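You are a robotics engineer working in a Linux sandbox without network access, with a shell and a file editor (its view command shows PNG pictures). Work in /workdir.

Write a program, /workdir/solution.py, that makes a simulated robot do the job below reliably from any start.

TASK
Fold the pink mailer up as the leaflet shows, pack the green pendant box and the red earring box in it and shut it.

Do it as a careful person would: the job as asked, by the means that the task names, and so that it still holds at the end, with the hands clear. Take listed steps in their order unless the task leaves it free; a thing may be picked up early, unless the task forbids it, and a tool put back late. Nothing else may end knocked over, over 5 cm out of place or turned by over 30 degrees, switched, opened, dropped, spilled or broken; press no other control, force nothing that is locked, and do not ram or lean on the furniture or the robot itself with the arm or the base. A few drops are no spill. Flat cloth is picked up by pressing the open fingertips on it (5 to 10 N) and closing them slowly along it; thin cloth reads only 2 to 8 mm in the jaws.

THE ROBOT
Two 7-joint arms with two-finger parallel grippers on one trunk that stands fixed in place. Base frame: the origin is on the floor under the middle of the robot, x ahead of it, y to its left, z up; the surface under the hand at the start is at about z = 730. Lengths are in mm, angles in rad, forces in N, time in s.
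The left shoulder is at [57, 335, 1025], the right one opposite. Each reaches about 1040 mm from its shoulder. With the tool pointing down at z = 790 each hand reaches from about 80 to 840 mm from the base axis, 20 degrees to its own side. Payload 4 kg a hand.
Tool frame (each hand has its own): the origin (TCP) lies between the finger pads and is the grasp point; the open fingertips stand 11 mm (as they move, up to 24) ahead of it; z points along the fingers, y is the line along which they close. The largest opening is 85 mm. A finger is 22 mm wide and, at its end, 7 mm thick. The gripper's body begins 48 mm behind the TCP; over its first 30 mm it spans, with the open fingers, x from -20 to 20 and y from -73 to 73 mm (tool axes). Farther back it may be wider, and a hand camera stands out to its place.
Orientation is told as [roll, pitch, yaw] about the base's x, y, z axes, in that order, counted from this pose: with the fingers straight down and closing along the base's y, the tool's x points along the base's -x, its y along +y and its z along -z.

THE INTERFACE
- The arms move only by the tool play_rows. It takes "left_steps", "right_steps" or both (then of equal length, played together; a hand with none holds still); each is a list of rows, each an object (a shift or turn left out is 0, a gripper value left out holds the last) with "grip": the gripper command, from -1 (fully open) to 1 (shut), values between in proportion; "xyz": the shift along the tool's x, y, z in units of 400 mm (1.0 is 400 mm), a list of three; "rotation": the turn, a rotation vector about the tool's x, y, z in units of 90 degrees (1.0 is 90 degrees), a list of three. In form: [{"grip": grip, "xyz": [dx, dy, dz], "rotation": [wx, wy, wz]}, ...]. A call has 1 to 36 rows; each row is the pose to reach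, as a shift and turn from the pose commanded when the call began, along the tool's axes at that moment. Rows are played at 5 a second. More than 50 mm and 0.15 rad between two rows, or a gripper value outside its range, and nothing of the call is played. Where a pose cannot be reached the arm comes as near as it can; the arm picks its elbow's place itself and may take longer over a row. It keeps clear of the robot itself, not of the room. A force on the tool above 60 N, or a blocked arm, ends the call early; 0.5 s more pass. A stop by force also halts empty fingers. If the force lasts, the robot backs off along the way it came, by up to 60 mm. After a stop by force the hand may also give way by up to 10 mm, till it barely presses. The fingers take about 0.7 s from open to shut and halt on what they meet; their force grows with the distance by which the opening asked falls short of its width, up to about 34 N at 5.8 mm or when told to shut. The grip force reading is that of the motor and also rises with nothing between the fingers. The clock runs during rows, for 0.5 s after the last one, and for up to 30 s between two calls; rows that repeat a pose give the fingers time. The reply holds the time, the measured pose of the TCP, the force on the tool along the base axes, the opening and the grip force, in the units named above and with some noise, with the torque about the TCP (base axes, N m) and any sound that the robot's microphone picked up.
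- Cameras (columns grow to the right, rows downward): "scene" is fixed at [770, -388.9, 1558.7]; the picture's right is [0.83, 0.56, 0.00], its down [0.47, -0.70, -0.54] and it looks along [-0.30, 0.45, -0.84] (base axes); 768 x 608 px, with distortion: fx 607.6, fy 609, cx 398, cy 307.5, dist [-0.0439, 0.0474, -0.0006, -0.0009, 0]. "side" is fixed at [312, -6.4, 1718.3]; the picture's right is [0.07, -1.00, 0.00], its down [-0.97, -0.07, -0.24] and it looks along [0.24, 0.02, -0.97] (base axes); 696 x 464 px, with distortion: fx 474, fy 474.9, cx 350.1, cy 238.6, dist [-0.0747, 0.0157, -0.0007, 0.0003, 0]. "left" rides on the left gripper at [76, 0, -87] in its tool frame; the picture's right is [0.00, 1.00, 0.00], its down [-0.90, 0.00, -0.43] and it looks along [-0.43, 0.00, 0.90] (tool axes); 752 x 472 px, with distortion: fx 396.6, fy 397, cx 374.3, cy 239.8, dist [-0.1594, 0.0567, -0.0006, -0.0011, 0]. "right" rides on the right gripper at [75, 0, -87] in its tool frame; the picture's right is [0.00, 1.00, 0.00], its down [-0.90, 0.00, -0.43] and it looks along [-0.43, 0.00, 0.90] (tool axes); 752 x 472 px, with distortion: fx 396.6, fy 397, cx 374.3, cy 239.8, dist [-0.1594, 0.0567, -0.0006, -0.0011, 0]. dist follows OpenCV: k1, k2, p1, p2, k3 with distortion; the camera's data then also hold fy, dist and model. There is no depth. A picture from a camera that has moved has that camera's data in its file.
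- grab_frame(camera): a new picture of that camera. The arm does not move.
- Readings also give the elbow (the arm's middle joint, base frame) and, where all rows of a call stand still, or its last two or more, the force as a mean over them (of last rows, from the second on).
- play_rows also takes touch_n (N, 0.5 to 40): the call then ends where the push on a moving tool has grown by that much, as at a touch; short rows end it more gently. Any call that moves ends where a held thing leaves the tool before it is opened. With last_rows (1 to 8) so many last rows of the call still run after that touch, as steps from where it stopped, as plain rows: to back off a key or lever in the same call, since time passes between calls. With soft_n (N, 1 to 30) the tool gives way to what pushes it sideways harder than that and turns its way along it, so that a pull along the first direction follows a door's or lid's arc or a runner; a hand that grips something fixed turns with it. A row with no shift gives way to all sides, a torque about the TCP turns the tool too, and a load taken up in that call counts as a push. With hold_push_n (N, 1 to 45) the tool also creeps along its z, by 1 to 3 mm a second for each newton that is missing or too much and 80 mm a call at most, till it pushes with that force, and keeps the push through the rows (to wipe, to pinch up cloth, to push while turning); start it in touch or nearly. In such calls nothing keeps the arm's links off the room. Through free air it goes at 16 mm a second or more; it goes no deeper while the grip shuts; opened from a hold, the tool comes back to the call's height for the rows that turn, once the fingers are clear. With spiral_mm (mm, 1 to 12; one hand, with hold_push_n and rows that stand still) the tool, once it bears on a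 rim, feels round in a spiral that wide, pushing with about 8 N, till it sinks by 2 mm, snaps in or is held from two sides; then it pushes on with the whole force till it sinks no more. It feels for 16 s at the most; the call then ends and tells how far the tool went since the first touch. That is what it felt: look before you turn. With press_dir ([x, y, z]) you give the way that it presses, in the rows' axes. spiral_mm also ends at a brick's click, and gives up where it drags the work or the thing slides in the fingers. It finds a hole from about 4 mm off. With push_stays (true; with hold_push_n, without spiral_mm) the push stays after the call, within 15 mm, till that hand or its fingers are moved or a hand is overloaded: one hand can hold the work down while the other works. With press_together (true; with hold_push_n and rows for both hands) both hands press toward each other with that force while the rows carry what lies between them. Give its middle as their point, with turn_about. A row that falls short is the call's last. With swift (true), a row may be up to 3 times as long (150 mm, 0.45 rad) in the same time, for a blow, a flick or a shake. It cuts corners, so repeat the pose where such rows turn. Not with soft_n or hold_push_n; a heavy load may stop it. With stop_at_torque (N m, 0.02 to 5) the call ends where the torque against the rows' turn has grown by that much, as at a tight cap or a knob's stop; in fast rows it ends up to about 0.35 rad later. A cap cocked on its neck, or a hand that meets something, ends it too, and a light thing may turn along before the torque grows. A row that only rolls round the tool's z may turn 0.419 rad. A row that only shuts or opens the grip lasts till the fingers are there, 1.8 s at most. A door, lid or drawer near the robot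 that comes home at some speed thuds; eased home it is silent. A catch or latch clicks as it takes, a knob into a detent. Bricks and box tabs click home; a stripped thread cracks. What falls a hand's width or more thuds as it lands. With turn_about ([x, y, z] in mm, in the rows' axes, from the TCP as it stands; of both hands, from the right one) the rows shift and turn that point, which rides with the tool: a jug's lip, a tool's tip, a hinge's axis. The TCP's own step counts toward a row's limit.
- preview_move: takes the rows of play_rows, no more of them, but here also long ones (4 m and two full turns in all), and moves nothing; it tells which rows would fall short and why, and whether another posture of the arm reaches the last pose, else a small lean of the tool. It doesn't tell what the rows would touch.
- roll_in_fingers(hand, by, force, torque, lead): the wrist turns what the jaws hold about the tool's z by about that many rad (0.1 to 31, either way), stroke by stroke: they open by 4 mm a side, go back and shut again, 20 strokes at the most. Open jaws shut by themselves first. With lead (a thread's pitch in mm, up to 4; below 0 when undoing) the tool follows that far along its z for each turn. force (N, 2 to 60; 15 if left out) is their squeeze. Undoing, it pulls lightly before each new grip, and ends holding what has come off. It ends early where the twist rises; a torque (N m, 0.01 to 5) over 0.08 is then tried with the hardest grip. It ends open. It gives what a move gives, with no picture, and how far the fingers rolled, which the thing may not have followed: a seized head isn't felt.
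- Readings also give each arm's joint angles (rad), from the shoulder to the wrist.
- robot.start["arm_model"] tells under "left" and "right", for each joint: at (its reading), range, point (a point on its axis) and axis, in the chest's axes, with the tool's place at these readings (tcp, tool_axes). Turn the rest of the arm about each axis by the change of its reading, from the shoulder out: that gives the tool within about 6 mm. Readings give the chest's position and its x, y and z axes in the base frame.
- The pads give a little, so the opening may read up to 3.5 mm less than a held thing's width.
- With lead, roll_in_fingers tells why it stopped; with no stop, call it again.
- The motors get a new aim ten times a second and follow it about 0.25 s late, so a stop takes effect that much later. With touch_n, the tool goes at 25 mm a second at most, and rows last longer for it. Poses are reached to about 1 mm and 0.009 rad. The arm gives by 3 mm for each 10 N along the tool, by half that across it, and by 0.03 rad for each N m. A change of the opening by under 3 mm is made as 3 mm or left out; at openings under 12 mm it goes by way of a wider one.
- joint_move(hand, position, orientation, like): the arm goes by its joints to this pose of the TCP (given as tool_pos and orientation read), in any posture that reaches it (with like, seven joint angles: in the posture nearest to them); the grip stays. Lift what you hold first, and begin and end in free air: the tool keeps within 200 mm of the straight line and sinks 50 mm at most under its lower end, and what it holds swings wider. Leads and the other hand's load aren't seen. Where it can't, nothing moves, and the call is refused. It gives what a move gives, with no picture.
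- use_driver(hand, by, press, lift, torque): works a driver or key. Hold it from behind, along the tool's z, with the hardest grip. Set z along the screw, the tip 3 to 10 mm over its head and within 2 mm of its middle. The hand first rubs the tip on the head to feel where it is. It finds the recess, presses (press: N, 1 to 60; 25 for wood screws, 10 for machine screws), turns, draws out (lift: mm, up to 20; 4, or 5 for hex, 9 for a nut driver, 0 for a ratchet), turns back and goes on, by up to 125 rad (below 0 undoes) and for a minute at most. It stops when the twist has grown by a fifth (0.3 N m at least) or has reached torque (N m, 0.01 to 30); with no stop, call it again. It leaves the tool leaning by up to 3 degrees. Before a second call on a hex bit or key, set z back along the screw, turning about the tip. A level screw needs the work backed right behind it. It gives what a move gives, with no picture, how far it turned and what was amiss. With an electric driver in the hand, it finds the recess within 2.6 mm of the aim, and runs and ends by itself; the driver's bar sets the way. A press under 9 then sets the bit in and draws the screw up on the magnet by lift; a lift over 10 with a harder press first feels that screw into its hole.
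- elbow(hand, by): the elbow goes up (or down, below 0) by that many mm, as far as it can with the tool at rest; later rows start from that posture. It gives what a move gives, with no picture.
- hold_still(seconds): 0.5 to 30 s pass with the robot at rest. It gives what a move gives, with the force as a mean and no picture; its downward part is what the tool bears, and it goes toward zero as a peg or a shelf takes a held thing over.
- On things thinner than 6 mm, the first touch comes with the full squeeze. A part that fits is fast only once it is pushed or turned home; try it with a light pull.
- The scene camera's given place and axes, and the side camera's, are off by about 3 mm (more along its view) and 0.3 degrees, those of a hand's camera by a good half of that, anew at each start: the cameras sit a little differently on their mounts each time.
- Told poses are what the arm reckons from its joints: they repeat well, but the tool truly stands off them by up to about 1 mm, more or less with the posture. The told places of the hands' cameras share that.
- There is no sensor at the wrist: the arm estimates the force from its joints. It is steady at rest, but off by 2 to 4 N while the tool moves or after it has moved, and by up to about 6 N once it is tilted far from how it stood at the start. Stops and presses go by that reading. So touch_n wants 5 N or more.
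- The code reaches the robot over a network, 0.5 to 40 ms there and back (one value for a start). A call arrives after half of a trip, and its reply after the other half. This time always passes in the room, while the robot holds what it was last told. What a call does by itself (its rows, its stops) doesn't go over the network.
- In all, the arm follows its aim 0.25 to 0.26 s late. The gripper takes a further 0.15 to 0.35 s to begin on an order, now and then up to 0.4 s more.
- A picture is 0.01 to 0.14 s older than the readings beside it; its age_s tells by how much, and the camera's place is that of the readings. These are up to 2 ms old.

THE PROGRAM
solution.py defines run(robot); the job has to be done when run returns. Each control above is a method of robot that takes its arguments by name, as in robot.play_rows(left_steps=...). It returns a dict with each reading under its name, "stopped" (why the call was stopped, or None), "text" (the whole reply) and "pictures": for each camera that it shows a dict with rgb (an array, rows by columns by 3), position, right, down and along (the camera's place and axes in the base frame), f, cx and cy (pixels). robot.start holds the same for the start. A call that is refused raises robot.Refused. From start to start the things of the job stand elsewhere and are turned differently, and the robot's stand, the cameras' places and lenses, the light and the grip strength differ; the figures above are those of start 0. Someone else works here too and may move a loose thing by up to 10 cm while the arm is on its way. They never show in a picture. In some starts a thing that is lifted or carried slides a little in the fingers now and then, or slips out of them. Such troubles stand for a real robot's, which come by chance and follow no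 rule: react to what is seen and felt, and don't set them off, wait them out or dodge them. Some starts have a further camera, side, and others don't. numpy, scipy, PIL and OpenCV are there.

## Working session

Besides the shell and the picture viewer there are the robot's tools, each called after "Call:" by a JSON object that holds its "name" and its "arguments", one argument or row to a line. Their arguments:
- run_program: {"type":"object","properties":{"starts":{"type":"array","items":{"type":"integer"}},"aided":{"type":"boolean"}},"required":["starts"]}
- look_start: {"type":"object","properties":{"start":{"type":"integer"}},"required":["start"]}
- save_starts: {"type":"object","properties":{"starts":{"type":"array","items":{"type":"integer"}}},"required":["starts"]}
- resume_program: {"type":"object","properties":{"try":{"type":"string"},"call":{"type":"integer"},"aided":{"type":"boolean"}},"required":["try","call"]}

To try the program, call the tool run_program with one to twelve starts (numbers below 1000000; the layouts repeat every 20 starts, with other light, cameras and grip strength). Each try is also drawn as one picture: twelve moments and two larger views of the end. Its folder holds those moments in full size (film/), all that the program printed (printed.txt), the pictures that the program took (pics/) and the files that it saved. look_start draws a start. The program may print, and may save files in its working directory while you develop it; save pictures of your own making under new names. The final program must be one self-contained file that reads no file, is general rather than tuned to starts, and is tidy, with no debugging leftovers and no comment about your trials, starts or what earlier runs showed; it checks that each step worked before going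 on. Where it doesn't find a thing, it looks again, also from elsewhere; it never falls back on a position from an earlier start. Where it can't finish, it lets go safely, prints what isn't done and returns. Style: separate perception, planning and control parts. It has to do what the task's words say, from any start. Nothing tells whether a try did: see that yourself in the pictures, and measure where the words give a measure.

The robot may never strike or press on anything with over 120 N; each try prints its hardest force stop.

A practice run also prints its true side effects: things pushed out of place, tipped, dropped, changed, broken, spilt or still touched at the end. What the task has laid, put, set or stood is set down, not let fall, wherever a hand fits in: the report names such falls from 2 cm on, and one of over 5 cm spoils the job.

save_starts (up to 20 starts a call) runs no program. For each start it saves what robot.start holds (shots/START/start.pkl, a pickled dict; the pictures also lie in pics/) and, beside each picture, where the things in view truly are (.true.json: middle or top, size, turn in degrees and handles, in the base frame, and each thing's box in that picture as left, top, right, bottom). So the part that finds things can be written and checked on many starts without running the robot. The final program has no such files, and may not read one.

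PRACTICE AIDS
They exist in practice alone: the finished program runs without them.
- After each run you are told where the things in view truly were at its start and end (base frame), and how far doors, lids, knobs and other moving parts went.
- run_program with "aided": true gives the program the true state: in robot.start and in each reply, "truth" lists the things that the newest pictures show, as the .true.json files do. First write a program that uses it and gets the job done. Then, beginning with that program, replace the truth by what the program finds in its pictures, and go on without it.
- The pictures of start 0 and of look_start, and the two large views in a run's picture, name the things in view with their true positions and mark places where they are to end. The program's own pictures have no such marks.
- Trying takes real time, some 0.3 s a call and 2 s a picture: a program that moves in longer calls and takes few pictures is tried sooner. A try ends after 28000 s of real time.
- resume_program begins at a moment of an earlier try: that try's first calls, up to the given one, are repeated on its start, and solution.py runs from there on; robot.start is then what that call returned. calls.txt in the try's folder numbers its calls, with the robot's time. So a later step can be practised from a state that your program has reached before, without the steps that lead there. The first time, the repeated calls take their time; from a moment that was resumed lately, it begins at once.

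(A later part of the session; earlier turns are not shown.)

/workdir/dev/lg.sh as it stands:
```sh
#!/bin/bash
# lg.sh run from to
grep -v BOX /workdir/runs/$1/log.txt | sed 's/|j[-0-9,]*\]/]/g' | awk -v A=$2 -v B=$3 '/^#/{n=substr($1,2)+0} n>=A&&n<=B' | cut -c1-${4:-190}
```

Call:
{"name": "run_program", "arguments": {
  "starts": [8,18,0,7,2],
  "aided": true
}}

```text
start 8: the program ran to its end; ended at 690 s after 346 calls; force stops 0; side effects: none; picture: runs/049_start8/film.png
truly, at the start (base frame, mm): pink mailer middle [495.0, 283.0, 731.0], turned -97.0 degrees; green pendant box middle [681.0, -1.0, 740.0], turned -87.0 degrees; pink mailer inside top [499.0, 283.0, 733.0], turned -97.0 degrees; red earring box middle [580.0, 16.0, 741.0], turned -99.0 degrees; yellow duster middle [420.0, -438.0, 742.0], its own corners [[521.0, -392.0, 739.0], [493.0, -459.0, 737.0], [336.0, -507.0, 731.0], [322.0, -371.0, 731.0]], 40% lying open; pink mailer left outer wall middle [509.0, 398.0, 731.0], turned to -0.0 degrees (shut 90.0, open 0.0); pink mailer left wall top middle [513.0, 434.0, 731.0], turned to 0.0 degrees (shut 90.0, open 0.0); pink mailer left front ear middle [423.0, 396.0, 731.0], turned to -0.0 degrees (shut 90.0, open 0.0); pink mailer left inner wall middle [517.0, 469.0, 731.0], turned to 0.0 degrees (shut 90.0, open 0.0); pink mailer left back ear middle [592.0, 376.0, 731.0], turned to 0.0 degrees (shut 90.0, open 0.0); pink mailer front wall middle [409.0, 294.0, 731.0], turned to 0.0 degrees (shut 90.0, open 0.0); pink mailer back wall middle [581.0, 273.0, 731.0], turned to -0.0 degrees (shut 90.0, open 0.0); pink flannel middle [659.0, -423.0, 749.0], its own corners [[652.0, -442.0, 731.0], [690.0, -513.0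, 731.0], [714.0, -470.0, 749.0], [582.0, -363.0, 731.0]], 23% lying open; pink mailer left lid wing middle [676.0, 358.0, 731.0], turned to 0.0 degrees (shut 90.0, open 0.0); pink mailer right front ear middle [398.0, 190.0, 731.0], turned to -0.0 degrees (shut 90.0, open 0.0); pink mailer right outer wall middle [481.0, 168.0, 731.0], turned to -0.0 degrees (shut 90.0, open 0.0)
truly, at the end (base frame, mm): pink mailer middle [373.0, 209.0, 731.0], turned -91.0 degrees; green pendant box middle [363.0, 234.0, 743.0], turned -88.0 degrees; pink mailer inside top [377.0, 209.0, 733.0], turned -91.0 degrees; red earring box middle [370.0, 169.0, 744.0], turned -2.0 degrees; pink mailer right wall top middle [371.0, 129.0, 796.0], turned to 92.9 degrees (shut 90.0, open 0.0); pink mailer left wall top middle [374.0, 289.0, 796.0], turned to 93.4 degrees (shut 90.0, open 0.0); pink mailer right lid wing middle [372.0, 137.0, 770.0], turned to 89.3 degrees (shut 90.0, open 0.0); pink mailer right outer wall middle [371.0, 125.0, 764.0], turned to 89.6 degrees (shut 90.0, open 0.0); pink mailer lid middle [373.0, 209.0, 794.0], turned to 91.4 degrees (shut 90.0, open 0.0); pink mailer right inner wall middle [371.0, 133.0, 764.0], turned to 86.5 degrees (shut 90.0, open 0.0); pink mailer right front ear middle [340.0, 130.0, 763.0], turned to 89.5 degrees (shut 90.0, open 0.0); pink mailer right back ear middle [400.0, 128.0, 762.0], turned to 89.5 degrees (shut 90.0, open 0.0); pink mailer left front ear middle [344.0, 290.0, 763.0], turned to 89.5 degrees (shut 90.0, open 0.0); pink mailer left lid wing middle [376.0, 279.0, 770.0], turned to 93.6 degrees (shut 90.0, open 0.0); pink mailer left outer wall middle [374.0, 292.0, 764.0], turned to 89.6 degrees (shut 90.0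, open 0.0); pink mailer left inner wall middle [374.0, 285.0, 764.0], turned to 85.9 degrees (shut 90.0, open 0.0)
truly, parts that move: pink mailer left outer wall turns from 90 (shut) to 0 (open) degrees: -0 at the start, -0 to 90.4 on the way, 89.6 at the end; pink mailer left wall top turns from 90 (shut) to 0 (open) degrees: 0 at the start, -5.5 to 101.5 on the way, 93.4 at the end; pink mailer left front ear turns from 90 (shut) to 0 (open) degrees: -0 at the start, -45.5 to 158.5 on the way, 89.5 at the end; pink mailer left inner wall turns from 90 (shut) to 0 (open) degrees: 0 at the start, -0.6 to 110.2 on the way, 85.9 at the end; pink mailer left back ear turns from 90 (shut) to 0 (open) degrees: 0 at the start, -29 to 153.9 on the way, 89.5 at the end; pink mailer front wall turns from 90 (shut) to 0 (open) degrees: 0 at the start, 0 to 153.2 on the way, 89.3 at the end; pink mailer back wall turns from 90 (shut) to 0 (open) degrees: -0 at the start, -0 to 148.7 on the way, 91.1 at the end; pink mailer left lid wing turns from 90 (shut) to 0 (open) degrees: 0 at the start, 0 to 160.8 on the way, 93.6 at the end
While raising the right side: a pose is out of reach.
While packing the green pendant box: a pose is out of reach.
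While withdrawing the right hand: a pose is out of reach.
SUB 302 flap 113 74
SUB place 344 3.7,-1.4,-0.3
SUB 344 lid 102 91
Done #344 t0
back=91 flap=88 front=89 LBE=90 LFE=90 LI=86 LO=90 LS=93 LW=94 lid=91 RBE=90 RFE=90 RI=86 RO=90 RS=93 RW=89 -209,373,-1

start 18: the program ran to its end; ended at 673 s after 330 calls; force stops 0; side effects: none; picture: runs/049_start18/film.png
truly, at the start (base frame, mm): pink mailer middle [426.0, 125.0, 731.0], turned -84.0 degrees; green pendant box middle [702.0, -121.0, 740.0], turned -113.0 degrees; pink mailer inside top [430.0, 125.0, 733.0], turned -84.0 degrees; red earring box middle [562.0, -76.0, 741.0], turned -82.0 degrees; pink mailer left back ear middle [500.0, 237.0, 731.0], turned to 0.0 degrees (shut 90.0, open 0.0); pink mailer back wall middle [512.0, 134.0, 731.0], turned to -0.0 degrees (shut 90.0, open 0.0); pink mailer left lid wing middle [586.0, 238.0, 731.0], turned to 0.0 degrees (shut 90.0, open 0.0); pink mailer left outer wall middle [414.0, 240.0, 731.0], turned to -0.0 degrees (shut 90.0, open 0.0); pink mailer left wall top middle [410.0, 276.0, 731.0], turned to 0.0 degrees (shut 90.0, open 0.0); pink mailer lid middle [596.0, 143.0, 731.0], turned to -0.0 degrees (shut 90.0, open 0.0); pink mailer left inner wall middle [406.0, 311.0, 731.0], turned to 0.0 degrees (shut 90.0, open 0.0); folded teal t-shirt middle [515.0, -252.0, 760.0], turned -89.0 degrees; pink mailer left front ear middle [330.0, 219.0, 731.0], turned to -0.0 degrees (shut 90.0, open 0.0); pink mailer right back ear middle [521.0, 31.0, 731.0], turned to 0.0 degrees (shut 90.0, open 0.0); pink mailer tuck flap middle [677.0, 151.0, 731.0], turned to -0.0 degrees (shut 90.0, open 0.0); pink mailer front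 wall middle [340.0, 116.0, 731.0], turned to 0.0 degrees (shut 90.0, open 0.0)
truly, at the end (base frame, mm): pink mailer middle [393.0, 109.0, 731.0], turned -90.0 degrees; green pendant box middle [393.0, 145.0, 743.0], turned -89.0 degrees; pink mailer inside top [397.0, 109.0, 733.0], turned -90.0 degrees; red earring box middle [393.0, 74.0, 744.0], turned 1.0 degrees; pink mailer right wall top middle [393.0, 29.0, 796.0], turned to 93.0 degrees (shut 90.0, open 0.0); pink mailer left wall top middle [393.0, 189.0, 796.0], turned to 92.8 degrees (shut 90.0, open 0.0); pink mailer right lid wing middle [394.0, 38.0, 770.0], turned to 92.6 degrees (shut 90.0, open 0.0); pink mailer lid middle [393.0, 109.0, 794.0], turned to 91.4 degrees (shut 90.0, open 0.0); pink mailer right outer wall middle [393.0, 26.0, 764.0], turned to 89.6 degrees (shut 90.0, open 0.0); pink mailer right inner wall middle [393.0, 33.0, 764.0], turned to 86.4 degrees (shut 90.0, open 0.0); pink mailer right front ear middle [362.0, 29.0, 763.0], turned to 89.5 degrees (shut 90.0, open 0.0); pink mailer right back ear middle [422.0, 29.0, 762.0], turned to 89.5 degrees (shut 90.0, open 0.0); pink mailer left front ear middle [362.0, 189.0, 763.0], turned to 89.5 degrees (shut 90.0, open 0.0); pink mailer left lid wing middle [394.0, 180.0, 770.0], turned to 92.0 degrees (shut 90.0, open 0.0); pink mailer left outer wall middle [393.0, 193.0, 764.0], turned to 89.6 degrees (shut 90.0, open 0.0); pink mailer left inner wall middle [393.0, 186.0, 764.0], turned to 86.6 degrees (shut 90.0, open 0.0)
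truly, parts that move: pink mailer left back ear turns from 90 (shut) to 0 (open) degrees: 0 at the start, -27.8 to 144.2 on the way, 89.5 at the end; pink mailer back wall turns from 90 (shut) to 0 (open) degrees: -0 at the start, -0 to 148.3 on the way, 91.1 at the end; pink mailer left lid wing turns from 90 (shut) to 0 (open) degrees: 0 at the start, 0 to 157.4 on the way, 92 at the end; pink mailer left outer wall turns from 90 (shut) to 0 (open) degrees: -0 at the start, -0.1 to 90.4 on the way, 89.6 at the end; pink mailer left wall top turns from 90 (shut) to 0 (open) degrees: 0 at the start, -4.5 to 94.3 on the way, 92.8 at the end; pink mailer lid turns from 90 (shut) to 0 (open) degrees: -0 at the start, -4.8 to 91.4 on the way, 91.4 at the end; pink mailer left inner wall turns from 90 (shut) to 0 (open) degrees: 0 at the start, 0 to 109.5 on the way, 86.6 at the end; pink mailer left front ear turns from 90 (shut) to 0 (open) degrees: -0 at the start, -38.9 to 158.8 on the way, 89.5 at the end
SUB 328 lid 105 91
Done #328 t0
back=91 flap=88 front=89 LBE=90 LFE=90 LI=87 LO=90 LS=93 LW=92 lid=91 RBE=90 RFE=90 RI=86 RO=90 RS=93 RW=93 -109,393,0

start 0: the program ran to its end; ended at 452 s after 232 calls; force stops 0; side effects: none; picture: runs/049_start0/film.png
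truly, at the start (base frame, mm): pink mailer middle [476.0, 122.0, 731.0], turned -134.0 degrees; green pendant box middle [685.0, -175.0, 740.0], turned -107.0 degrees; pink mailer inside top [479.0, 119.0, 733.0], turned -134.0 degrees; red earring box middle [548.0, -150.0, 741.0], turned -92.0 degrees; folded teal t-shirt middle [515.0, -302.0, 760.0], turned -89.0 degrees; pink mailer left inner wall middle [605.0, 258.0, 731.0], turned to 0.0 degrees (shut 90.0, open 0.0); pink mailer left wall top middle [581.0, 232.0, 731.0], turned to 0.0 degrees (shut 90.0, open 0.0); pink mailer left outer wall middle [556.0, 206.0, 731.0], turned to -0.0 degrees (shut 90.0, open 0.0); pink mailer left front ear middle [486.0, 256.0, 731.0], turned to -0.0 degrees (shut 90.0, open 0.0); folded teal t-shirt middle [523.0, -298.0, 740.0], turned -91.0 degrees; pink mailer left back ear middle [610.0, 138.0, 731.0], turned to 0.0 degrees (shut 90.0, open 0.0); pink mailer right lid wing middle [535.0, -66.0, 731.0], turned to 0.0 degrees (shut 90.0, open 0.0); pink mailer front wall middle [414.0, 181.0, 731.0], turned to 0.0 degrees (shut 90.0, open 0.0); shirt tray middle [540.0, 494.0, 750.0], turned -90.0 degrees; blue t-shirt middle [638.0, 502.0, 757.0], its own corners (two of the hem, then the upper outer ends) [[686.0, 557.0, 769.0], [688.0, 406.0, 736.0], [542.0, 487.0, 735.0], [669.0, 576.0, 761.0]], the middle of its top edge [683.0, 568.0, 736.0], 25% lying open; pink mailer right back ear middle [467.0, -12.0, 731.0], turned to 0.0 degrees (shut 90.0, open 0.0)
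truly, at the end (base frame, mm): pink mailer middle [396.0, 64.0, 731.0], turned -90.0 degrees; green pendant box middle [685.0, -175.0, 740.0], turned -107.0 degrees; pink mailer inside top [400.0, 64.0, 733.0], turned -90.0 degrees; red earring box middle [697.0, -274.0, 741.0], turned -1.0 degrees; pink mailer tuck flap middle [455.0, 64.0, 930.0], turned to 0.2 degrees (shut 90.0, open 0.0); pink mailer right lid wing middle [453.0, -32.0, 849.0], turned to 0.3 degrees (shut 90.0, open 0.0); pink mailer left lid wing middle [453.0, 160.0, 849.0], turned to 1.2 degrees (shut 90.0, open 0.0); pink mailer lid middle [453.0, 64.0, 849.0], turned to -0.2 degrees (shut 90.0, open 0.0); pink mailer left wall top middle [397.0, 144.0, 797.0], turned to 87.3 degrees (shut 90.0, open 0.0); pink mailer right front ear middle [366.0, -15.0, 763.0], turned to 91.4 degrees (shut 90.0, open 0.0); pink mailer right back ear middle [427.0, -18.0, 763.0], turned to 86.3 degrees (shut 90.0, open 0.0); pink mailer left front ear middle [367.0, 144.0, 763.0], turned to 89.5 degrees (shut 90.0, open 0.0); pink mailer left outer wall middle [397.0, 147.0, 764.0], turned to 89.6 degrees (shut 90.0, open 0.0); pink mailer left inner wall middle [397.0, 141.0, 765.0], turned to 93.1 degrees (shut 90.0, open 0.0); pink mailer left back ear middle [428.0, 144.0, 763.0], turned to 89.5 degrees (shut 90.0, open 0.0); pink mailer front wall middle [343.0, 64.0, 764.0], turned to 90.0 degrees (shut 90.0, open 0.0)
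truly, parts that move: pink mailer left inner wall turns from 90 (shut) to 0 (open) degrees: 0 at the start, -1.4 to 110.6 on the way, 93.1 at the end; pink mailer left wall top turns from 90 (shut) to 0 (open) degrees: 0 at the start, -5.5 to 101.5 on the way, 87.3 at the end; pink mailer left outer wall turns from 90 (shut) to 0 (open) degrees: -0 at the start, -0.3 to 90.4 on the way, 89.6 at the end; pink mailer left front ear turns from 90 (shut) to 0 (open) degrees: -0 at the start, -37.6 to 159.9 on the way, 89.5 at the end; pink mailer left back ear turns from 90 (shut) to 0 (open) degrees: 0 at the start, -27.8 to 141.9 on the way, 89.5 at the end; pink mailer right lid wing turns from 90 (shut) to 0 (open) degrees: 0 at the start, 0 to 0.4 on the way, 0.3 at the end; pink mailer front wall turns from 90 (shut) to 0 (open) degrees: 0 at the start, 0 to 151.1 on the way, 90 at the end; pink mailer right back ear turns from 90 (shut) to 0 (open) degrees: 0 at the start, -27.8 to 149.1 on the way, 86.3 at the end
Stopped: rolling the left side into its slots did not work. #230 t452
back=89 flap=0 front=90 LBE=90 LFE=90 LI=93 LO=90 LS=87 LW=1 lid=-0 RBE=86 RFE=91 RI=1 RO=0 RS=-1 RW=0 -64,396,0

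start 7: the program ran to its end; ended at 649 s after 316 calls; force stops 0; side effects: none; picture: runs/049_start7/film.png
truly, at the start (base frame, mm): pink mailer middle [438.0, 137.0, 731.0], turned -69.0 degrees; green pendant box middle [657.0, -90.0, 740.0], turned -118.0 degrees; pink mailer inside top [442.0, 138.0, 733.0], turned -69.0 degrees; red earring box middle [570.0, -110.0, 741.0], turned -89.0 degrees; folded teal t-shirt middle [515.0, -251.0, 760.0], turned -89.0 degrees; pink mailer left lid wing middle [563.0, 288.0, 731.0], turned to 0.0 degrees (shut 90.0, open 0.0); pink mailer left back ear middle [480.0, 264.0, 731.0], turned to 0.0 degrees (shut 90.0, open 0.0); folded teal t-shirt middle [523.0, -248.0, 740.0], turned -91.0 degrees; pink mailer lid middle [598.0, 199.0, 731.0], turned to -0.0 degrees (shut 90.0, open 0.0); pink mailer left outer wall middle [396.0, 245.0, 731.0], turned to -0.0 degrees (shut 90.0, open 0.0); pink mailer back wall middle [519.0, 168.0, 731.0], turned to -0.0 degrees (shut 90.0, open 0.0); pink mailer left wall top middle [383.0, 278.0, 731.0], turned to 0.0 degrees (shut 90.0, open 0.0); pink mailer left inner wall middle [371.0, 311.0, 731.0], turned to 0.0 degrees (shut 90.0, open 0.0); pink mailer tuck flap middle [674.0, 228.0, 731.0], turned to -0.0 degrees (shut 90.0, open 0.0); pink mailer right inner wall middle [505.0, -38.0, 731.0], turned to 0.0 degrees (shut 90.0, open 0.0); pink mailer right wall top middle [493.0, -5.0, 731.0], turned to 0.0 degrees (shut 90.0, open 0.0)
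truly, at the end (base frame, mm): pink mailer middle [398.0, 106.0, 731.0], turned -91.0 degrees; green pendant box middle [399.0, 139.0, 743.0], turned -91.0 degrees; pink mailer inside top [402.0, 106.0, 733.0], turned -91.0 degrees; red earring box middle [400.0, 68.0, 744.0], turned -2.0 degrees; pink mailer right wall top middle [396.0, 26.0, 796.0], turned to 93.0 degrees (shut 90.0, open 0.0); pink mailer left wall top middle [400.0, 186.0, 796.0], turned to 92.8 degrees (shut 90.0, open 0.0); pink mailer right lid wing middle [397.0, 34.0, 772.0], turned to 90.0 degrees (shut 90.0, open 0.0); pink mailer lid middle [398.0, 106.0, 796.0], turned to 89.3 degrees (shut 90.0, open 0.0); pink mailer right outer wall middle [396.0, 23.0, 764.0], turned to 89.6 degrees (shut 90.0, open 0.0); pink mailer right inner wall middle [396.0, 30.0, 764.0], turned to 86.4 degrees (shut 90.0, open 0.0); pink mailer right front ear middle [365.0, 27.0, 763.0], turned to 89.5 degrees (shut 90.0, open 0.0); pink mailer right back ear middle [425.0, 25.0, 762.0], turned to 89.5 degrees (shut 90.0, open 0.0); pink mailer left front ear middle [370.0, 187.0, 763.0], turned to 89.5 degrees (shut 90.0, open 0.0); pink mailer left lid wing middle [400.0, 177.0, 772.0], turned to 93.1 degrees (shut 90.0, open 0.0); pink mailer left outer wall middle [400.0, 190.0, 764.0], turned to 89.6 degrees (shut 90.0, open 0.0); pink mailer left inner wall middle [400.0, 183.0, 764.0], turned to 86.5 degrees (shut 90.0, open 0.0)
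truly, parts that move: pink mailer left lid wing turns from 90 (shut) to 0 (open) degrees: 0 at the start, 0 to 159.6 on the way, 93.1 at the end; pink mailer left back ear turns from 90 (shut) to 0 (open) degrees: 0 at the start, -27.8 to 152.3 on the way, 89.5 at the end; pink mailer lid turns from 90 (shut) to 0 (open) degrees: -0 at the start, -5.1 to 89.3 on the way, 89.3 at the end; pink mailer left outer wall turns from 90 (shut) to 0 (open) degrees: -0 at the start, -0.4 to 90.4 on the way, 89.6 at the end; pink mailer back wall turns from 90 (shut) to 0 (open) degrees: -0 at the start, -0.1 to 148.3 on the way, 91.1 at the end; pink mailer left wall top turns from 90 (shut) to 0 (open) degrees: 0 at the start, -5 to 97.8 on the way, 92.8 at the end; pink mailer left inner wall turns from 90 (shut) to 0 (open) degrees: 0 at the start, 0 to 109 on the way, 86.5 at the end; pink mailer tuck flap turns from 90 (shut) to 0 (open) degrees: -0 at the start, -0 to 128.1 on the way, 90.4 at the end
SUB 314 lid 105 89
Done #314 t0
back=91 flap=90 front=89 LBE=90 LFE=90 LI=86 LO=90 LS=93 LW=93 lid=89 RBE=90 RFE=90 RI=86 RO=90 RS=93 RW=90 -106,398,-1

start 2: the program ran to its end; ended at 709 s after 362 calls; force stops 0; side effects: none; picture: runs/049_start2/film.png
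truly, at the start (base frame, mm): pink mailer middle [532.0, 44.0, 731.0], turned -85.0 degrees; green pendant box middle [741.0, -230.0, 740.0], turned -79.0 degrees; pink mailer inside top [536.0, 45.0, 733.0], turned -85.0 degrees; red earring box middle [640.0, -184.0, 741.0], turned -93.0 degrees; folded teal t-shirt middle [565.0, -352.0, 760.0], turned -89.0 degrees; folded teal t-shirt middle [573.0, -348.0, 740.0], turned -91.0 degrees; pink mailer left outer wall middle [521.0, 160.0, 731.0], turned to -0.0 degrees (shut 90.0, open 0.0); pink mailer right inner wall middle [548.0, -142.0, 731.0], turned to 0.0 degrees (shut 90.0, open 0.0); pink mailer left wall top middle [518.0, 196.0, 731.0], turned to 0.0 degrees (shut 90.0, open 0.0); pink mailer left back ear middle [607.0, 155.0, 731.0], turned to 0.0 degrees (shut 90.0, open 0.0); pink mailer left front ear middle [438.0, 140.0, 731.0], turned to -0.0 degrees (shut 90.0, open 0.0); pink mailer left inner wall middle [515.0, 231.0, 731.0], turned to 0.0 degrees (shut 90.0, open 0.0); pink mailer back wall middle [618.0, 52.0, 731.0], turned to -0.0 degrees (shut 90.0, open 0.0); pink mailer right wall top middle [545.0, -107.0, 731.0], turned to 0.0 degrees (shut 90.0, open 0.0); pink mailer front wall middle [446.0, 37.0, 731.0], turned to 0.0 degrees (shut 90.0, open 0.0); pink mailer right outer wall middle [542.0, -71.0, 731.0], turned to -0.0 degrees (shut 90.0, open 0.0)
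truly, at the end (base frame, mm): pink mailer middle [432.0, 19.0, 731.0], turned -92.0 degrees; green pendant box middle [431.0, 52.0, 743.0], turned -89.0 degrees; pink mailer inside top [436.0, 18.0, 733.0], turned -92.0 degrees; red earring box middle [433.0, -19.0, 744.0], turned -91.0 degrees; pink mailer right wall top middle [429.0, -62.0, 796.0], turned to 92.2 degrees (shut 90.0, open 0.0); pink mailer left wall top middle [434.0, 99.0, 796.0], turned to 92.8 degrees (shut 90.0, open 0.0); pink mailer right lid wing middle [431.0, -52.0, 770.0], turned to 93.1 degrees (shut 90.0, open 0.0); pink mailer right outer wall middle [429.0, -65.0, 764.0], turned to 89.6 degrees (shut 90.0, open 0.0); pink mailer lid middle [432.0, 19.0, 794.0], turned to 91.4 degrees (shut 90.0, open 0.0); pink mailer right inner wall middle [429.0, -58.0, 764.0], turned to 87.2 degrees (shut 90.0, open 0.0); pink mailer right front ear middle [399.0, -61.0, 763.0], turned to 89.5 degrees (shut 90.0, open 0.0); pink mailer right back ear middle [459.0, -62.0, 762.0], turned to 89.5 degrees (shut 90.0, open 0.0); pink mailer left front ear middle [403.0, 99.0, 763.0], turned to 89.5 degrees (shut 90.0, open 0.0); pink mailer left lid wing middle [435.0, 90.0, 770.0], turned to 90.4 degrees (shut 90.0, open 0.0); pink mailer left outer wall middle [434.0, 102.0, 764.0], turned to 89.6 degrees (shut 90.0, open 0.0); pink mailer left inner wall middle [434.0, 95.0, 764.0], turned to 86.6 degrees (shut 90.0, open 0.0)
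truly, parts that move: pink mailer left outer wall turns from 90 (shut) to 0 (open) degrees: -0 at the start, -0.2 to 90.4 on the way, 89.6 at the end; pink mailer right inner wall turns from 90 (shut) to 0 (open) degrees: 0 at the start, 0 to 109.1 on the way, 87.2 at the end; pink mailer left wall top turns from 90 (shut) to 0 (open) degrees: 0 at the start, -5.2 to 98 on the way, 92.8 at the end; pink mailer left back ear turns from 90 (shut) to 0 (open) degrees: 0 at the start, -26.4 to 151.8 on the way, 89.5 at the end; pink mailer left front ear turns from 90 (shut) to 0 (open) degrees: -0 at the start, -40.4 to 157 on the way, 89.5 at the end; pink mailer left inner wall turns from 90 (shut) to 0 (open) degrees: 0 at the start, 0 to 109.3 on the way, 86.6 at the end; pink mailer back wall turns from 90 (shut) to 0 (open) degrees: -0 at the start, -0 to 147.6 on the way, 91.2 at the end; pink mailer right wall top turns from 90 (shut) to 0 (open) degrees: 0 at the start, -4.5 to 100.2 on the way, 92.2 at the end
SUB place 254 0.6,9.7,-0.5
While packing the green pendant box: the green pendant box is not where it was.
SUB place 271 0.8,3.7,-0.4
SUB place 360 4.0,-1.4,0.3
SUB 360 lid 105 91
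Done #360 t0
back=91 flap=88 front=89 LBE=90 LFE=90 LI=87 LO=90 LS=93 LW=90 lid=91 RBE=90 RFE=90 RI=87 RO=90 RS=92 RW=93 -19,432,-2
```

View /workdir/runs/049_start7/film.png

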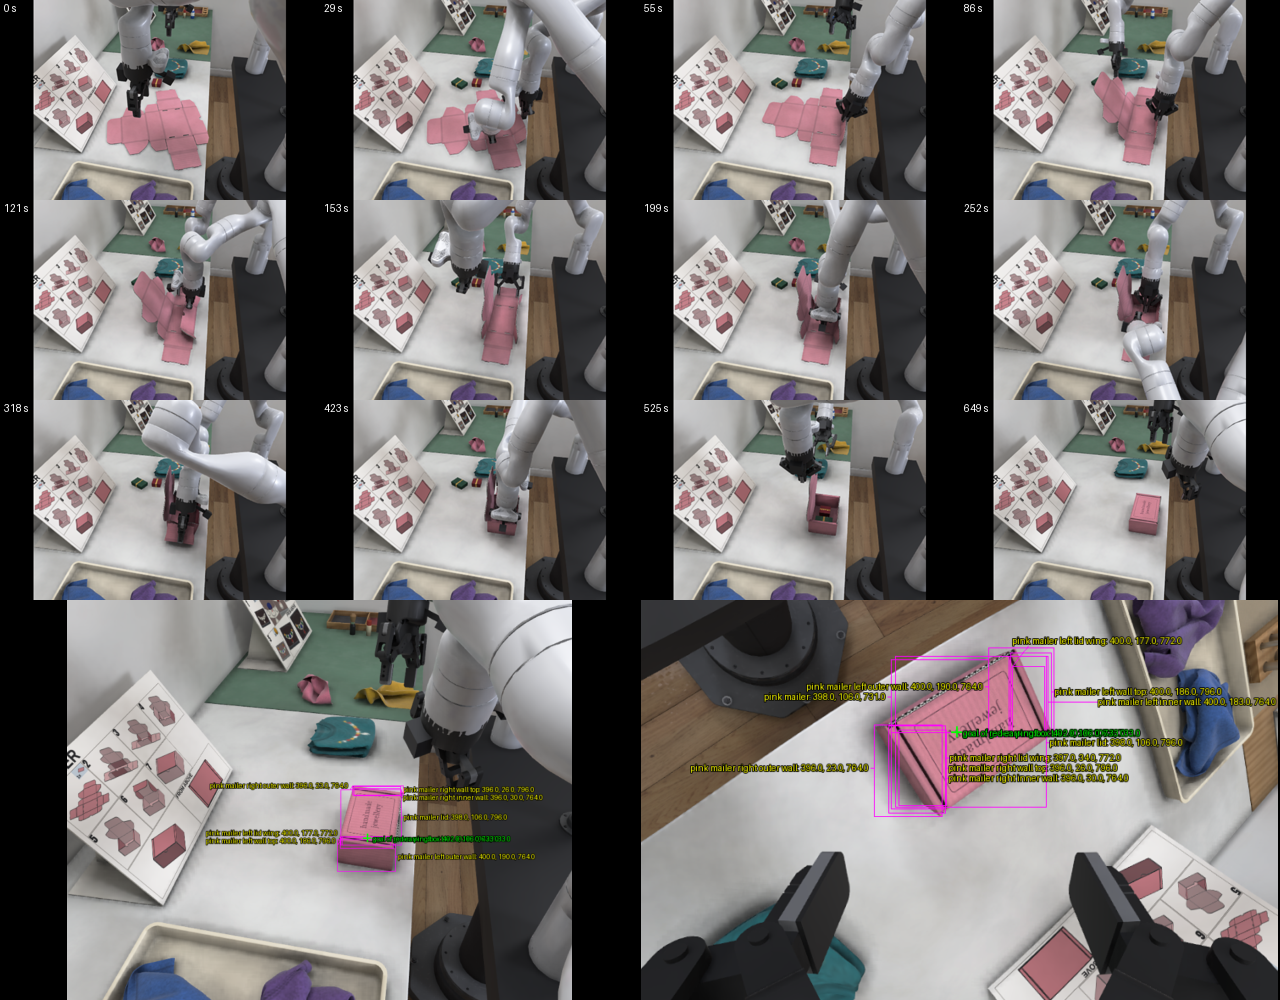

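```bash
cd /workdir/dev; cp -r /workdir/dev /tmp/dev_049; ./lg.sh 049_start0 140 232 175 | grep -v CONFIRM | sed 's/roll_side:[0-9]*/roll/; s/crease_side:[0-9]*/crease/'
```

```text
#140 t276 fold_ears:1265 L[-146,17,27|-0,-0,-2|w0] R[37,-9,5|1,1,35|w0] 
#141 t278 fold_ears:1268 L[-74,86,40|-1,0,-2|w0] R[37,-9,5|1,1,34|w0] 
#142 t280 fold_ears:1269 L[-72,63,42|0,7,-0|w0] R[36,-9,5|1,0,35|w0] back=93 lid=-2 @p-63,409,0
#143 t282 fold_ears:1270 L[-156,91,30|0,-1,-1|w0] R[36,-9,5|1,0,35|w0] back=86
#144 t284 fold_ears:1271 L[-150,-31,26|0,-1,-0|w0] R[36,-9,5|1,0,35|w0] 
#145 t286 fold_ears:1272/ease R[36,-9,6|0,1,0|w0] 
#146 t292 look:1081/views L[-128,-95,291|-0,-2,-1|w85] R[126,-26,292|0,-0,0|w85] 
  LOOK err 0.6,-2.1,0.2 sup 0.97 LFE=92/93 LBE=83/82 0.4s
===== raising the left side
#149 t298 crease/turn_to L[-235,-3,100|0,1,0|w0] R[37,-26,99|-0,1,0|w0] 
#152 t300 crease/hold_down R[37,-10,6|-1,0,0|w0] 
#153 t301 crease/press R[37,-9,5|3,-3,32|w0] 
#154 t302 crease/press R[37,-9,5|2,-4,41|w0] 
#155 t303 crease/press R[37,-9,5|1,-2,42|w0] 
#158 t305 crease/lift_edge L[-236,-2,0|-1,0,3|w0] R[37,-9,5|1,-2,42|w0] 
#159 t309 crease/push_along L[-217,-3,39|-9,0,4|w0] R[37,-9,5|1,-2,42|w0] LI=22 LS=15
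#160 t310 crease/push_along L[-231,-2,38|-0,-1,1|w0] R[37,-9,5|1,-2,42|w0] LI=5 LS=-0
#161 t312 crease/lift_edge L[-235,-4,1|-2,1,2|w0] R[37,-9,5|1,-2,42|w0] 
#162 t315 crease/lift_edge L[-208,-3,33|-5,-0,2|w0] R[37,-9,5|1,-2,43|w0] LI=37 LS=13
#163 t321 crease L[-88,-3,104|-2,-0,2|w0] R[37,-9,5|2,-2,42|w0] back=84 LBE=86 LI=48 LO=71 LS=11
#164 t324 crease/wait L[-88,-3,104|-2,0,3|w0] R[37,-9,5|2,-2,42|w0] 
#165 t327 crease L[-214,-3,141|0,1,-0|w0] R[37,-9,5|2,-2,43|w0] LBE=82 LI=25
#166 t331 crease L[-139,-7,53|-2,-0,-0|w50] R[37,-9,5|2,-2,42|w0] LO=37 LS=1
#167 t334 crease L[-95,-6,69|-4,-1,1|w16] R[37,-9,5|2,-2,42|w0] LBE=86 LI=18 LO=75 LS=-1
#168 t335 crease L[-95,-7,69|-4,-0,1|w3] R[37,-9,5|1,-2,42|w0] LI=5 LO=81 LS=-6
#169 t339 crease L[-143,-6,24|-21,-7,15|w3] R[37,-9,5|2,-2,42|w0] LBE=82 LI=0 LO=18 LS=100
#170 t345 crease/wait L[-143,-6,24|-20,-5,15|w3] R[37,-9,5|3,-2,42|w0] LS=102
#171 t347 crease L[-121,-6,57|0,3,0|w3] R[37,-9,5|3,-2,42|w0] LI=2 LO=54 LS=55
#172 t352 crease L[-177,-7,125|0,1,-1|w44] R[37,-9,5|2,-2,42|w0] LI=10
#173 t353 crease/ease R[36,-10,6|1,-0,0|w0] 
#174 t360 look:1081/views L[-132,-97,293|-0,-2,-1|w85] R[127,-25,293|-1,1,0|w85] LO=39
#175 t360 look:1081/settle L[-127,-96,292|-2,-1,-1|w85] R[127,-25,292|0,1,0|w85] 
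  LOOK err 0.6,-1.5,0.1 sup 0.97 LO=39/39 LI=12/10 0.4s
===== rolling the left side into its slots
#178 t366 roll/turn_to L[-173,-6,124|-2,-2,-1|w45] R[56,-63,110|-1,-0,-0|w60] 
#181 t369 roll/pinch_front_wall R[37,-54,34|-2,-1,-1|w3] back=81 front=90
#184 t371 roll L[-160,-5,68|0,-3,-1|w45] 
#185 t377 roll L[-69,-4,17|-3,0,3|w32] LBE=92 LI=83 LO=90 LS=73 @p-61,408,0 STOP stopped in row 25 (left hand): the held thing left the tool; the commanded 
#186 t377 roll L[-69,-4,12|-3,-0,6|w32] LI=85
#187 t379 roll L[-81,-5,9|-2,-1,2|w9] LBE=90 LFE=90 LI=111 LS=70
#188 t382 roll L[-80,-3,8|-8,-7,42|w9] LI=107 LS=73
#189 t384 roll L[-79,-4,7|-1,-1,2|w30] LI=104 LS=75
#190 t385 roll L[-79,-4,86|-2,-1,-0|w30] 
#191 t387 roll/release_front_wall R[53,-58,96|-0,0,-1|w60]  @p-63,406,0
#192 t392 look:1081/views L[-125,-93,292|-2,-0,-0|w85] R[129,-23,292|-1,2,-0|w85] 
  LOOK err 1.6,-2.0,-0.1 sup 0.94 LO=86/90 LI=-12/103 LS=52/76 0.3s
#195 t398 roll/turn_to L[-61,-6,100|-1,-1,-1|w45] R[57,-65,111|-0,-0,-0|w60] 
#198 t401 roll/pinch_front_wall R[37,-54,34|-1,1,-0|w3] LI=102 LS=77 @p-62,404,0 tilt1
#201 t402 roll L[-62,-4,100|-1,-0,-2|w45] 
#202 t406 roll L[-69,-3,10|-3,1,3|w32] back=88 LI=98 LS=81 lid=-0 ['heard: click, click']
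#203 t407 roll L[-80,-3,10|-4,1,1|w9] 
#204 t410 roll L[-80,-2,9|-9,-5,47|w9] LS=84
#205 t412 roll L[-79,-3,7|-2,-0,1|w30] LI=95
#206 t413 roll L[-79,-3,86|-2,-1,-1|w30] 
#207 t415 roll/release_front_wall R[53,-57,96|-0,1,1|w60]  @p-63,400,0
#208 t420 look:1081/views L[-126,-90,293|-1,-1,-1|w85] R[128,-20,292|0,1,-0|w85] 
  LOOK err 0.9,-2.1,-0.3 sup 0.92 LO=82/90 LI=17/95 LS=77/84 0.4s
#211 t426 roll/turn_to L[-62,-6,100|-3,-1,1|w46] R[56,-65,110|-1,1,0|w60] 
#214 t430 roll/pinch_front_wall R[37,-54,33|-1,-1,1|w3]  @p-63,398,0
#217 t430 roll L[-62,-4,100|-3,-1,1|w46] 
#218 t434 roll L[-69,-5,11|-5,1,4|w32] 
#219 t436 roll L[-80,-5,11|-4,1,2|w9] 
#220 t438 roll L[-80,-5,9|-10,-9,48|w9] LS=87
#221 t440 roll L[-78,-3,8|-1,1,2|w30] LI=93
#222 t441 roll L[-78,-4,86|-1,-0,1|w30] 
#223 t443 roll/release_front_wall R[53,-58,96|-0,-0,-1|w60]  @p-64,396,0
#224 t448 look:1081/views L[-125,-92,292|-0,-0,0|w85] R[129,-23,292|-0,0,-0|w85] 
  LOOK err 1.0,-1.1,-0.4 sup 0.90 LO=82/90 LI=88/93 0.4s
#227 t449 withdraw:1122/back_out L[-125,-92,293|-0,-0,0|w85] 
#228 t451 withdraw:1122/back_out L[-125,-92,293|-0,-0,0|w85] 
#229 t451 withdraw:1122/back_out R[129,-23,292|-0,1,-0|w85] 
#230 t452 withdraw:1122/back_out R[129,-23,292|-1,1,-0|w85] 
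```

```bash
cd /workdir/dev; for s in 8 18 7 2; do echo "--- $s"; sed 's/|j[-0-9,]*\]/]/g' ../runs/049_start$s/log.txt | awk '/left ears in/{f=1} /packing the green/{f=0} f' | grep -E "back=|heard|=====|roll_side.*LI=|roll_side.*RI=|STOP|reach" | sed 's/roll_side:[0-9]*/roll/; s/crease_side:[0-9]*/crease/; s/ STOP stopped in row/ S/; s/(left hand): the held thing left the tool.*/lt/; s/(right hand): the held thing left the tool.*/lt/' | sed -E 's/(crease[^ ]* [LR]\[[^ ]*) [LR]\[[^ ]*/\1/' | cut -c1-135; done
```

```text
--- 8
===== folding the left ears in
#137 t286 fold_ears:1269 L[-68,64,41|0,5,1|w0] R[38,-7,5|1,-4,35|w0] back=92 lid=-3
#138 t288 fold_ears:1270 L[-153,95,30|-1,-1,0|w0] R[38,-7,5|1,-4,35|w0] back=87 lid=-1
===== raising the left side
===== rolling the left side into its slots
#175 t373 roll/pinch_front_wall R[37,-53,34|-2,-4,2|w3] back=84 front=90 @p-200,387,0
#179 t380 roll L[-68,-3,12|-3,2,5|w33] LI=69 LO=90 LS=88
#180 t382 roll L[-79,-3,11|-0,0,2|w9] LFE=90 LI=110 LS=70
#181 t384 roll L[-80,-2,3|-4,-3,36|w9] back=87 LI=98 LS=82 ['heard: click, click']
#185 t390 roll L[-69,-3,61|5,-3,18|w0] LI=86 LS=95
===== raising the right side
#194 t406 crease/hold_down L[-34,-5,6|-0,-0,-0|w0] back=88
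#211 t450 crease L[-35,-5,5|-1,0,44|w0] RFE=92 RI=8 RO=44 RS=62 ['right hand out of reach, approached as far as the arm can: row 7 (row
#212 t452 crease L[-35,-5,5|-1,0,43|w0] RI=13 RO=36 RS=58 ['right hand out of reach, approached as far as the arm can: row 1 (row 1: th
===== rolling the right side into its slots
#227 t479 roll R[70,-4,11|-2,-2,5|w32] RBE=90 RI=59 RO=90 RS=99
#228 t481 roll R[80,-4,11|-3,-1,7|w9] RFE=90 RI=108 RS=72
#229 t483 roll R[81,-3,10|8,-7,40|w9] RI=99 RS=81 ['heard: click, click']
#233 t490 roll R[75,-4,67|-1,-2,24|w0] RI=86 RS=94
--- 18
===== folding the left ears in
#132 t264 fold_ears:1264/push_round L[-58,28,13|2,0,-1|w0] R[34,-9,5|2,-2,35|w0] back=80 LBE=144 @p-109,408,-1
#137 t278 fold_ears:1269 L[-73,64,41|2,10,-0|w0] R[34,-8,5|2,-2,35|w0] back=92 lid=-3 @p-110,406,0
#138 t280 fold_ears:1270 L[-157,92,30|2,2,-2|w0] R[34,-8,5|2,-2,35|w0] back=86
===== raising the left side
#162 t329 crease L[-96,-6,68|-1,0,0|w15] back=84 LBE=87 LI=19 LO=74 LS=-1
===== rolling the left side into its slots
#175 t365 roll/pinch_front_wall R[36,-53,34|1,-0,1|w3] back=83 front=90
#179 t372 roll L[-70,-2,10|0,3,3|w32] LBE=92 LI=77 LO=90 LS=82
#180 t374 roll L[-81,-2,10|2,2,0|w9] LBE=90 LFE=90 LI=110 LS=71
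#181 t376 roll L[-81,-2,3|0,-2,37|w9] LI=100 LS=80 ['heard: click, click']
#182 t378 roll L[-81,-4,6|3,1,1|w30] back=88
#185 t382 roll L[-74,-3,67|-2,-1,36|w0] LI=86 LS=94
===== raising the right side
===== rolling the right side into its slots
#225 t475 roll R[69,-3,17|0,-2,1|w32] RBE=90 RI=56 RO=90 RS=99 S 25 lt
#226 t476 roll R[69,-3,12|2,0,4|w32] RI=58
#227 t477 roll R[80,-3,12|2,2,4|w9] RFE=90 RI=109 RS=71 @p-112,401,1
#228 t480 roll R[80,-2,7|9,-3,33|w9] RI=99 RS=81 ['heard: click, click']
#232 t486 roll R[74,-3,66|3,-3,23|w0] RI=86 RS=94
--- 7
===== folding the left ears in
#122 t260 fold_ears:1269 L[-68,65,41|2,8,-0|w0] R[38,-6,5|-2,-3,32|w0] back=92 lid=-4
#123 t262 fold_ears:1270 L[-152,95,31|4,2,-1|w0] R[38,-6,5|-1,-3,33|w0] back=87 lid=-1
===== raising the left side
===== rolling the left side into its slots
#160 t345 roll/pinch_front_wall R[38,-54,34|-2,-2,0|w3] back=85 front=89
#164 t352 roll L[-69,-3,15|1,0,-2|w31] LI=68 LO=90 LS=89 @p-107,406,0 S 25 lt
#166 t355 roll L[-81,-4,12|1,0,4|w9] LFE=90 LI=109 LS=71
#167 t357 roll L[-81,-3,6|-4,-3,38|w9] back=86 LI=98 LS=83 ['heard: click, click']
#169 t360 roll L[-79,-4,85|2,2,-2|w30] back=88
#171 t364 roll L[-73,-5,66|0,-4,28|w0] LI=86 LS=94
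===== raising the right side
===== rolling the right side into its slots
#211 t451 roll R[70,-4,11|2,-0,2|w31] RBE=90 RI=59 RO=90 RS=99
#212 t453 roll R[81,-4,11|-2,-1,3|w9] RI=109 RS=71
#213 t455 roll R[80,-4,8|6,-7,36|w9] RI=99 RS=82 ['heard: click, click']
#217 t462 roll R[75,-4,67|3,-4,24|w0] RI=86 RS=94
--- 2
===== folding the left ears in
#136 t277 fold_ears:1264/wait L[-55,32,15|-3,-1,-0|w0] R[37,-7,5|2,-2,35|w0] back=75
#140 t285 fold_ears:1269 L[-69,65,40|-1,5,-2|w0] R[37,-7,5|2,-3,36|w0] back=92 lid=-3
#141 t287 fold_ears:1270 L[-154,96,30|0,-2,0|w0] R[37,-7,5|2,-2,35|w0] back=86 lid=-1
===== raising the left side
===== rolling the left side into its slots
#177 t367 roll/pinch_front_wall R[36,-54,34|1,-2,-0|w3] back=84 front=90
#181 t375 roll L[-69,-2,11|-3,-1,4|w33] LBE=92 LI=71 LO=90 LS=87
#182 t376 roll L[-80,-3,10|-2,-3,1|w9] LBE=90 LI=109 LS=71
#183 t378 roll L[-80,-2,4|-6,-5,31|w9] back=87 LI=98 LS=82 ['heard: click, click']
#187 t384 roll L[-75,-3,67|-6,-6,29|w0] LI=86 LS=94
===== raising the right side
===== rolling the right side into its slots
#223 t464 roll/pinch_front_wall L[-36,-54,34|1,-2,1|w3] back=88 front=90
#227 t472 roll R[69,-5,10|2,-0,3|w33] RI=58 RO=90 RS=99
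#228 t474 roll R[80,-6,11|0,-1,6|w9] RI=109 RS=71
#229 t476 roll R[80,-5,7|7,-6,37|w9] RI=98 RS=82 ['heard: click, click']
#233 t482 roll R[74,-6,66|4,-5,26|w0] RI=86 RS=94
#247 t504 roll R[80,-5,9|1,-1,1|w9] RI=88 RS=92
```

```bash
cd /workdir/dev; for s in 8 18 7 2; do echo "--- $s"; awk '/rolling the left/{f=1} f' ../runs/049_start$s/log.txt | grep -E "LOOK|=====|CONFIRM True" | sed 's/ [0-9.]*s$//' | tr '\n' ' ' | sed 's/=====/\n=/g; s/  LOOK err//g' | cut -c1-260; echo; done; ./lg.sh 049_start8 205 216 420 | grep -v CONF | cut -c1-330; grep -A12 "packing the green" ../runs/049_start8/log.txt | head -0; ./lg.sh 049_start8 238 268 260 | sed 's/approached as far as the arm can//' | cut -c1-200
```

```text
--- 8

= rolling the left side into its slots  1.3,0.1,0.2 sup 0.96 LO=88/90 LI=92/86 
= raising the right side  1.3,-1.2,-0.6 sup 0.93 RO=39/36 RI=15/13 
= rolling the right side into its slots  1.9,-1.8,0.1 sup 0.88 RO=83/90 RI=80/86 
= packing the green pendant box  1.7,-1.3,0.1 sup 0.87 RO=82/90  2.1,-0.7,-0.6 sup 0.93  
= packing the red earring box  2.6,-0.4,0.4 sup 0.95  
= folding the flap and the left wing  3.5,-0.3,-0.4 sup 0.95 LW=92/94 flap=113/74 
= folding the right wing  3.4,-1.0,-0.3 sup 0.85 RW=89/89 
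= shutting the lid  3.7,-1.4,-0.3 sup 0.91 lid=102/91 flap=77/88 

--- 18

= rolling the left side into its slots  -0.0,-1.5,0.7 sup 0.95 LO=87/90 LI=95/86 
= raising the right side  -1.3,-1.3,0.2 sup 0.92 RO=36/37 RI=15/16 LI=94/86 
= rolling the right side into its slots  -1.2,-1.0,0.3 sup 0.93 RO=89/90 RI=94/86 
= packing the green pendant box  -0.2,-1.0,0.1 sup 0.93 RI=94/86 
= packing the red earring box  -1.4,-1.0,0.2 sup 0.96  
= folding the flap and the left wing  -0.7,-1.4,0.2 sup 0.96 LW=91/92 flap=76/73 
= folding the right wing  -0.5,-1.6,0.1 sup 0.97 RW=92/93 
= shutting the lid  -0.8,-1.5,0.2 sup 0.96 lid=105/91 flap=75/88 

--- 7

= rolling the left side into its slots  1.4,-0.1,-0.5 sup 0.96 LO=88/90 LI=94/86 
= raising the right side  1.8,-0.5,-0.3 sup 0.95 RO=38/37 RI=15/17 LI=94/86 
= rolling the right side into its slots  2.1,0.7,-0.4 sup 0.94 RO=89/90 RI=94/86 
= packing the green pendant box  1.8,-0.4,-0.4 sup 0.96 RI=94/86 
= packing the red earring box  1.5,-0.5,-0.4 sup 0.96  
= folding the flap and the left wing  2.0,-0.7,0.2 sup 0.96 LW=93/93 flap=76/74 
= folding the right wing  1.2,-0.4,0.1 sup 0.97 RW=90/90 
= shutting the lid  2.0,0.3,-0.5 sup 0.96 lid=105/89 flap=75/90 

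--- 2

= rolling the left side into its slots  1.0,0.7,-0.5 sup 0.91 LO=88/90 LI=94/86 
= raising the right side  0.1,0.3,-0.5 sup 0.90 RO=38/37 RI=14/14 LI=94/86 
= rolling the right side into its slots  0.7,1.7,-0.3 sup 0.82 RO=82/90 RI=72/86  0.6,9.7,-0.5 sup 0.91 RO=85/90 RI=84/87 front=83/90 
= packing the green pendant box  0.8,3.7,-0.4 sup 0.89   0.6,0.9,-0.4 sup 0.90  
= packing the red earring box  0.6,1.0,-0.5 sup 0.89  
= folding the flap and the left wing  1.2,0.6,-0.5 sup 0.89 LW=89/91 flap=73/73 
= folding the right wing  0.9,-2.3,-0.6 sup 0.89 RW=93/93 
= shutting the lid  4.0,-1.4,0.3 sup 0.86 lid=105/91 flap=74/88 

#205 t432 crease_side:1284 L[-35,-5,5|0,1,43|w0] R[216,-2,141|-1,-3,4|w0] RI=30
#206 t436 crease_side:1286 L[-34,-5,5|1,0,43|w0] R[141,-3,53|-1,-1,2|w50] RO=34 RS=1
#207 t438 crease_side:1287 L[-34,-5,5|1,0,43|w0] R[97,-3,69|1,-3,2|w15] RI=19 RO=74 RS=-1
#208 t440 crease_side:1288 L[-34,-5,5|1,0,43|w0] R[96,-3,69|1,-2,2|w3] RI=6 RO=80 RS=-6
#209 t443 crease_side:1291 L[-34,-5,5|-0,1,43|w0] R[145,-3,23|17,-2,11|w3] RO=16 RS=97
#210 t449 crease_side:1294/wait L[-35,-5,5|-1,0,43|w0] R[144,-3,23|14,-1,10|w3] RFE=93 RI=1 RS=102
#211 t450 crease_side:1295 L[-35,-5,5|-1,0,44|w0] R[129,-3,51|-3,2,1|w3] RFE=92 RI=8 RO=44 RS=62 ['right hand out of reach, approached as far as the arm can: row 7 (row 7: the arm would meet the other arm; sho']
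#212 t452 crease_side:1296 L[-35,-5,5|-1,0,43|w0] R[127,-4,56|-2,-1,2|w60] RI=13 RO=36 RS=58 ['right hand out of reach, approached as far as the arm can: row 1 (row 1: the arm would meet the other arm; sho']
#213 t453 withdraw:1122/back_out L[-34,-5,6|-0,0,1|w0] 
#214 t454 withdraw:1122/back_out L[-51,-7,73|0,-2,-1|w0] 
#215 t457 withdraw:1122/back_out R[128,-3,53|-1,0,1|w45] 
#216 t459 withdraw:1122/back_out R[99,-6,117|-1,0,1|w45] 
#239 t500 pack:1418/turn_to L[-238,-14,269|1,-1,1|w85] R[242,-27,270|-1,-3,3|w85] 
#240 t502 pack:1418/pick R[204,260,130|-1,-1,2|w70] 
#242 t504 pack:1418/pick R[206,303,57|-1,-0,2|w70]  @g-32,727,10 z10
#244 t505 pack:1418/pick R[177,345,57|-2,-3,3|w70]  @g-50,749,11 z10
#246 t506 pack:1418/pick R[171,352,58|-1,-1,2|w70]  ['right hand out of reach, : row 1 (row 1: joint 4 at its end (1 is at the shoul']
#247 t507 withdraw:1122/back_out L[-237,-14,270|0,-1,0|w85] 
#248 t508 withdraw:1122/back_out L[-237,-14,270|0,-1,0|w85] 
#249 t509 withdraw:1122/back_out R[171,352,58|-2,-1,1|w70] 
#250 t511 withdraw:1122/back_out R[173,345,120|-0,-1,2|w70]  ['right hand out of reach, : row 7 (row 7: joint 4 at its end (1 is at the shoul']
#251 t513 withdraw:1126 R[202,344,185|-2,-1,3|w70]  ['right hand out of reach, : row 6 (row 6: joint 4 at its end (1 is at the shoul']
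#252 t517 look:1081/views L[-125,-89,292|-1,-1,-0|w85] R[129,-19,293|0,-3,3|w85] 
  LOOK err 1.7,-1.3,0.1 sup 0.87 RO=82/90 0.1s
#255 t519 pack:1418/turn_to L[-238,-14,270|-1,-1,-0|w85] R[243,-25,270|-1,-1,3|w85] 
#256 t523 pack:1418/pick R[153,329,130|-2,-2,2|w70] 
#258 t525 pack:1418/pick R[157,355,53|-1,-2,2|w70] 
#260 t528 pack:1418/pick R[153,376,7|-1,-1,2|w49] 
#261 t529 pack:1418/pick R[153,376,54|1,-1,4|w49] 
#262 t532 pack:1421 R[237,-12,55|-1,-1,1|w49]  @g35,361,1 z57
#263 t536 pack:1422 R[-15,-30,82|-1,-2,3|w49]  @g-217,342,0 z84 tilt13
#264 t537 pack:1423/set_down R[-23,-2,28|-1,-2,1|w49]  @p-207,373,1 @g-230,368,0 z32 tilt24
#265 t538 pack:1423/set_down R[-23,-2,26|-1,-2,4|w49]  STOP stopped in row 1 (right hand): the force on the tool changed by as much as 
#266 t540 pack:1423/set_down R[-5,-38,101|-0,-0,1|w55]  @g-233,364,4 z13
#267 t543 look:1081/views L[-120,-86,292|1,-0,-0|w85] R[135,-19,291|-2,-1,3|w85] 
  LOOK err 2.1,-0.7,-0.6 sup 0.93  0.1s
===== packing the red earring box
```

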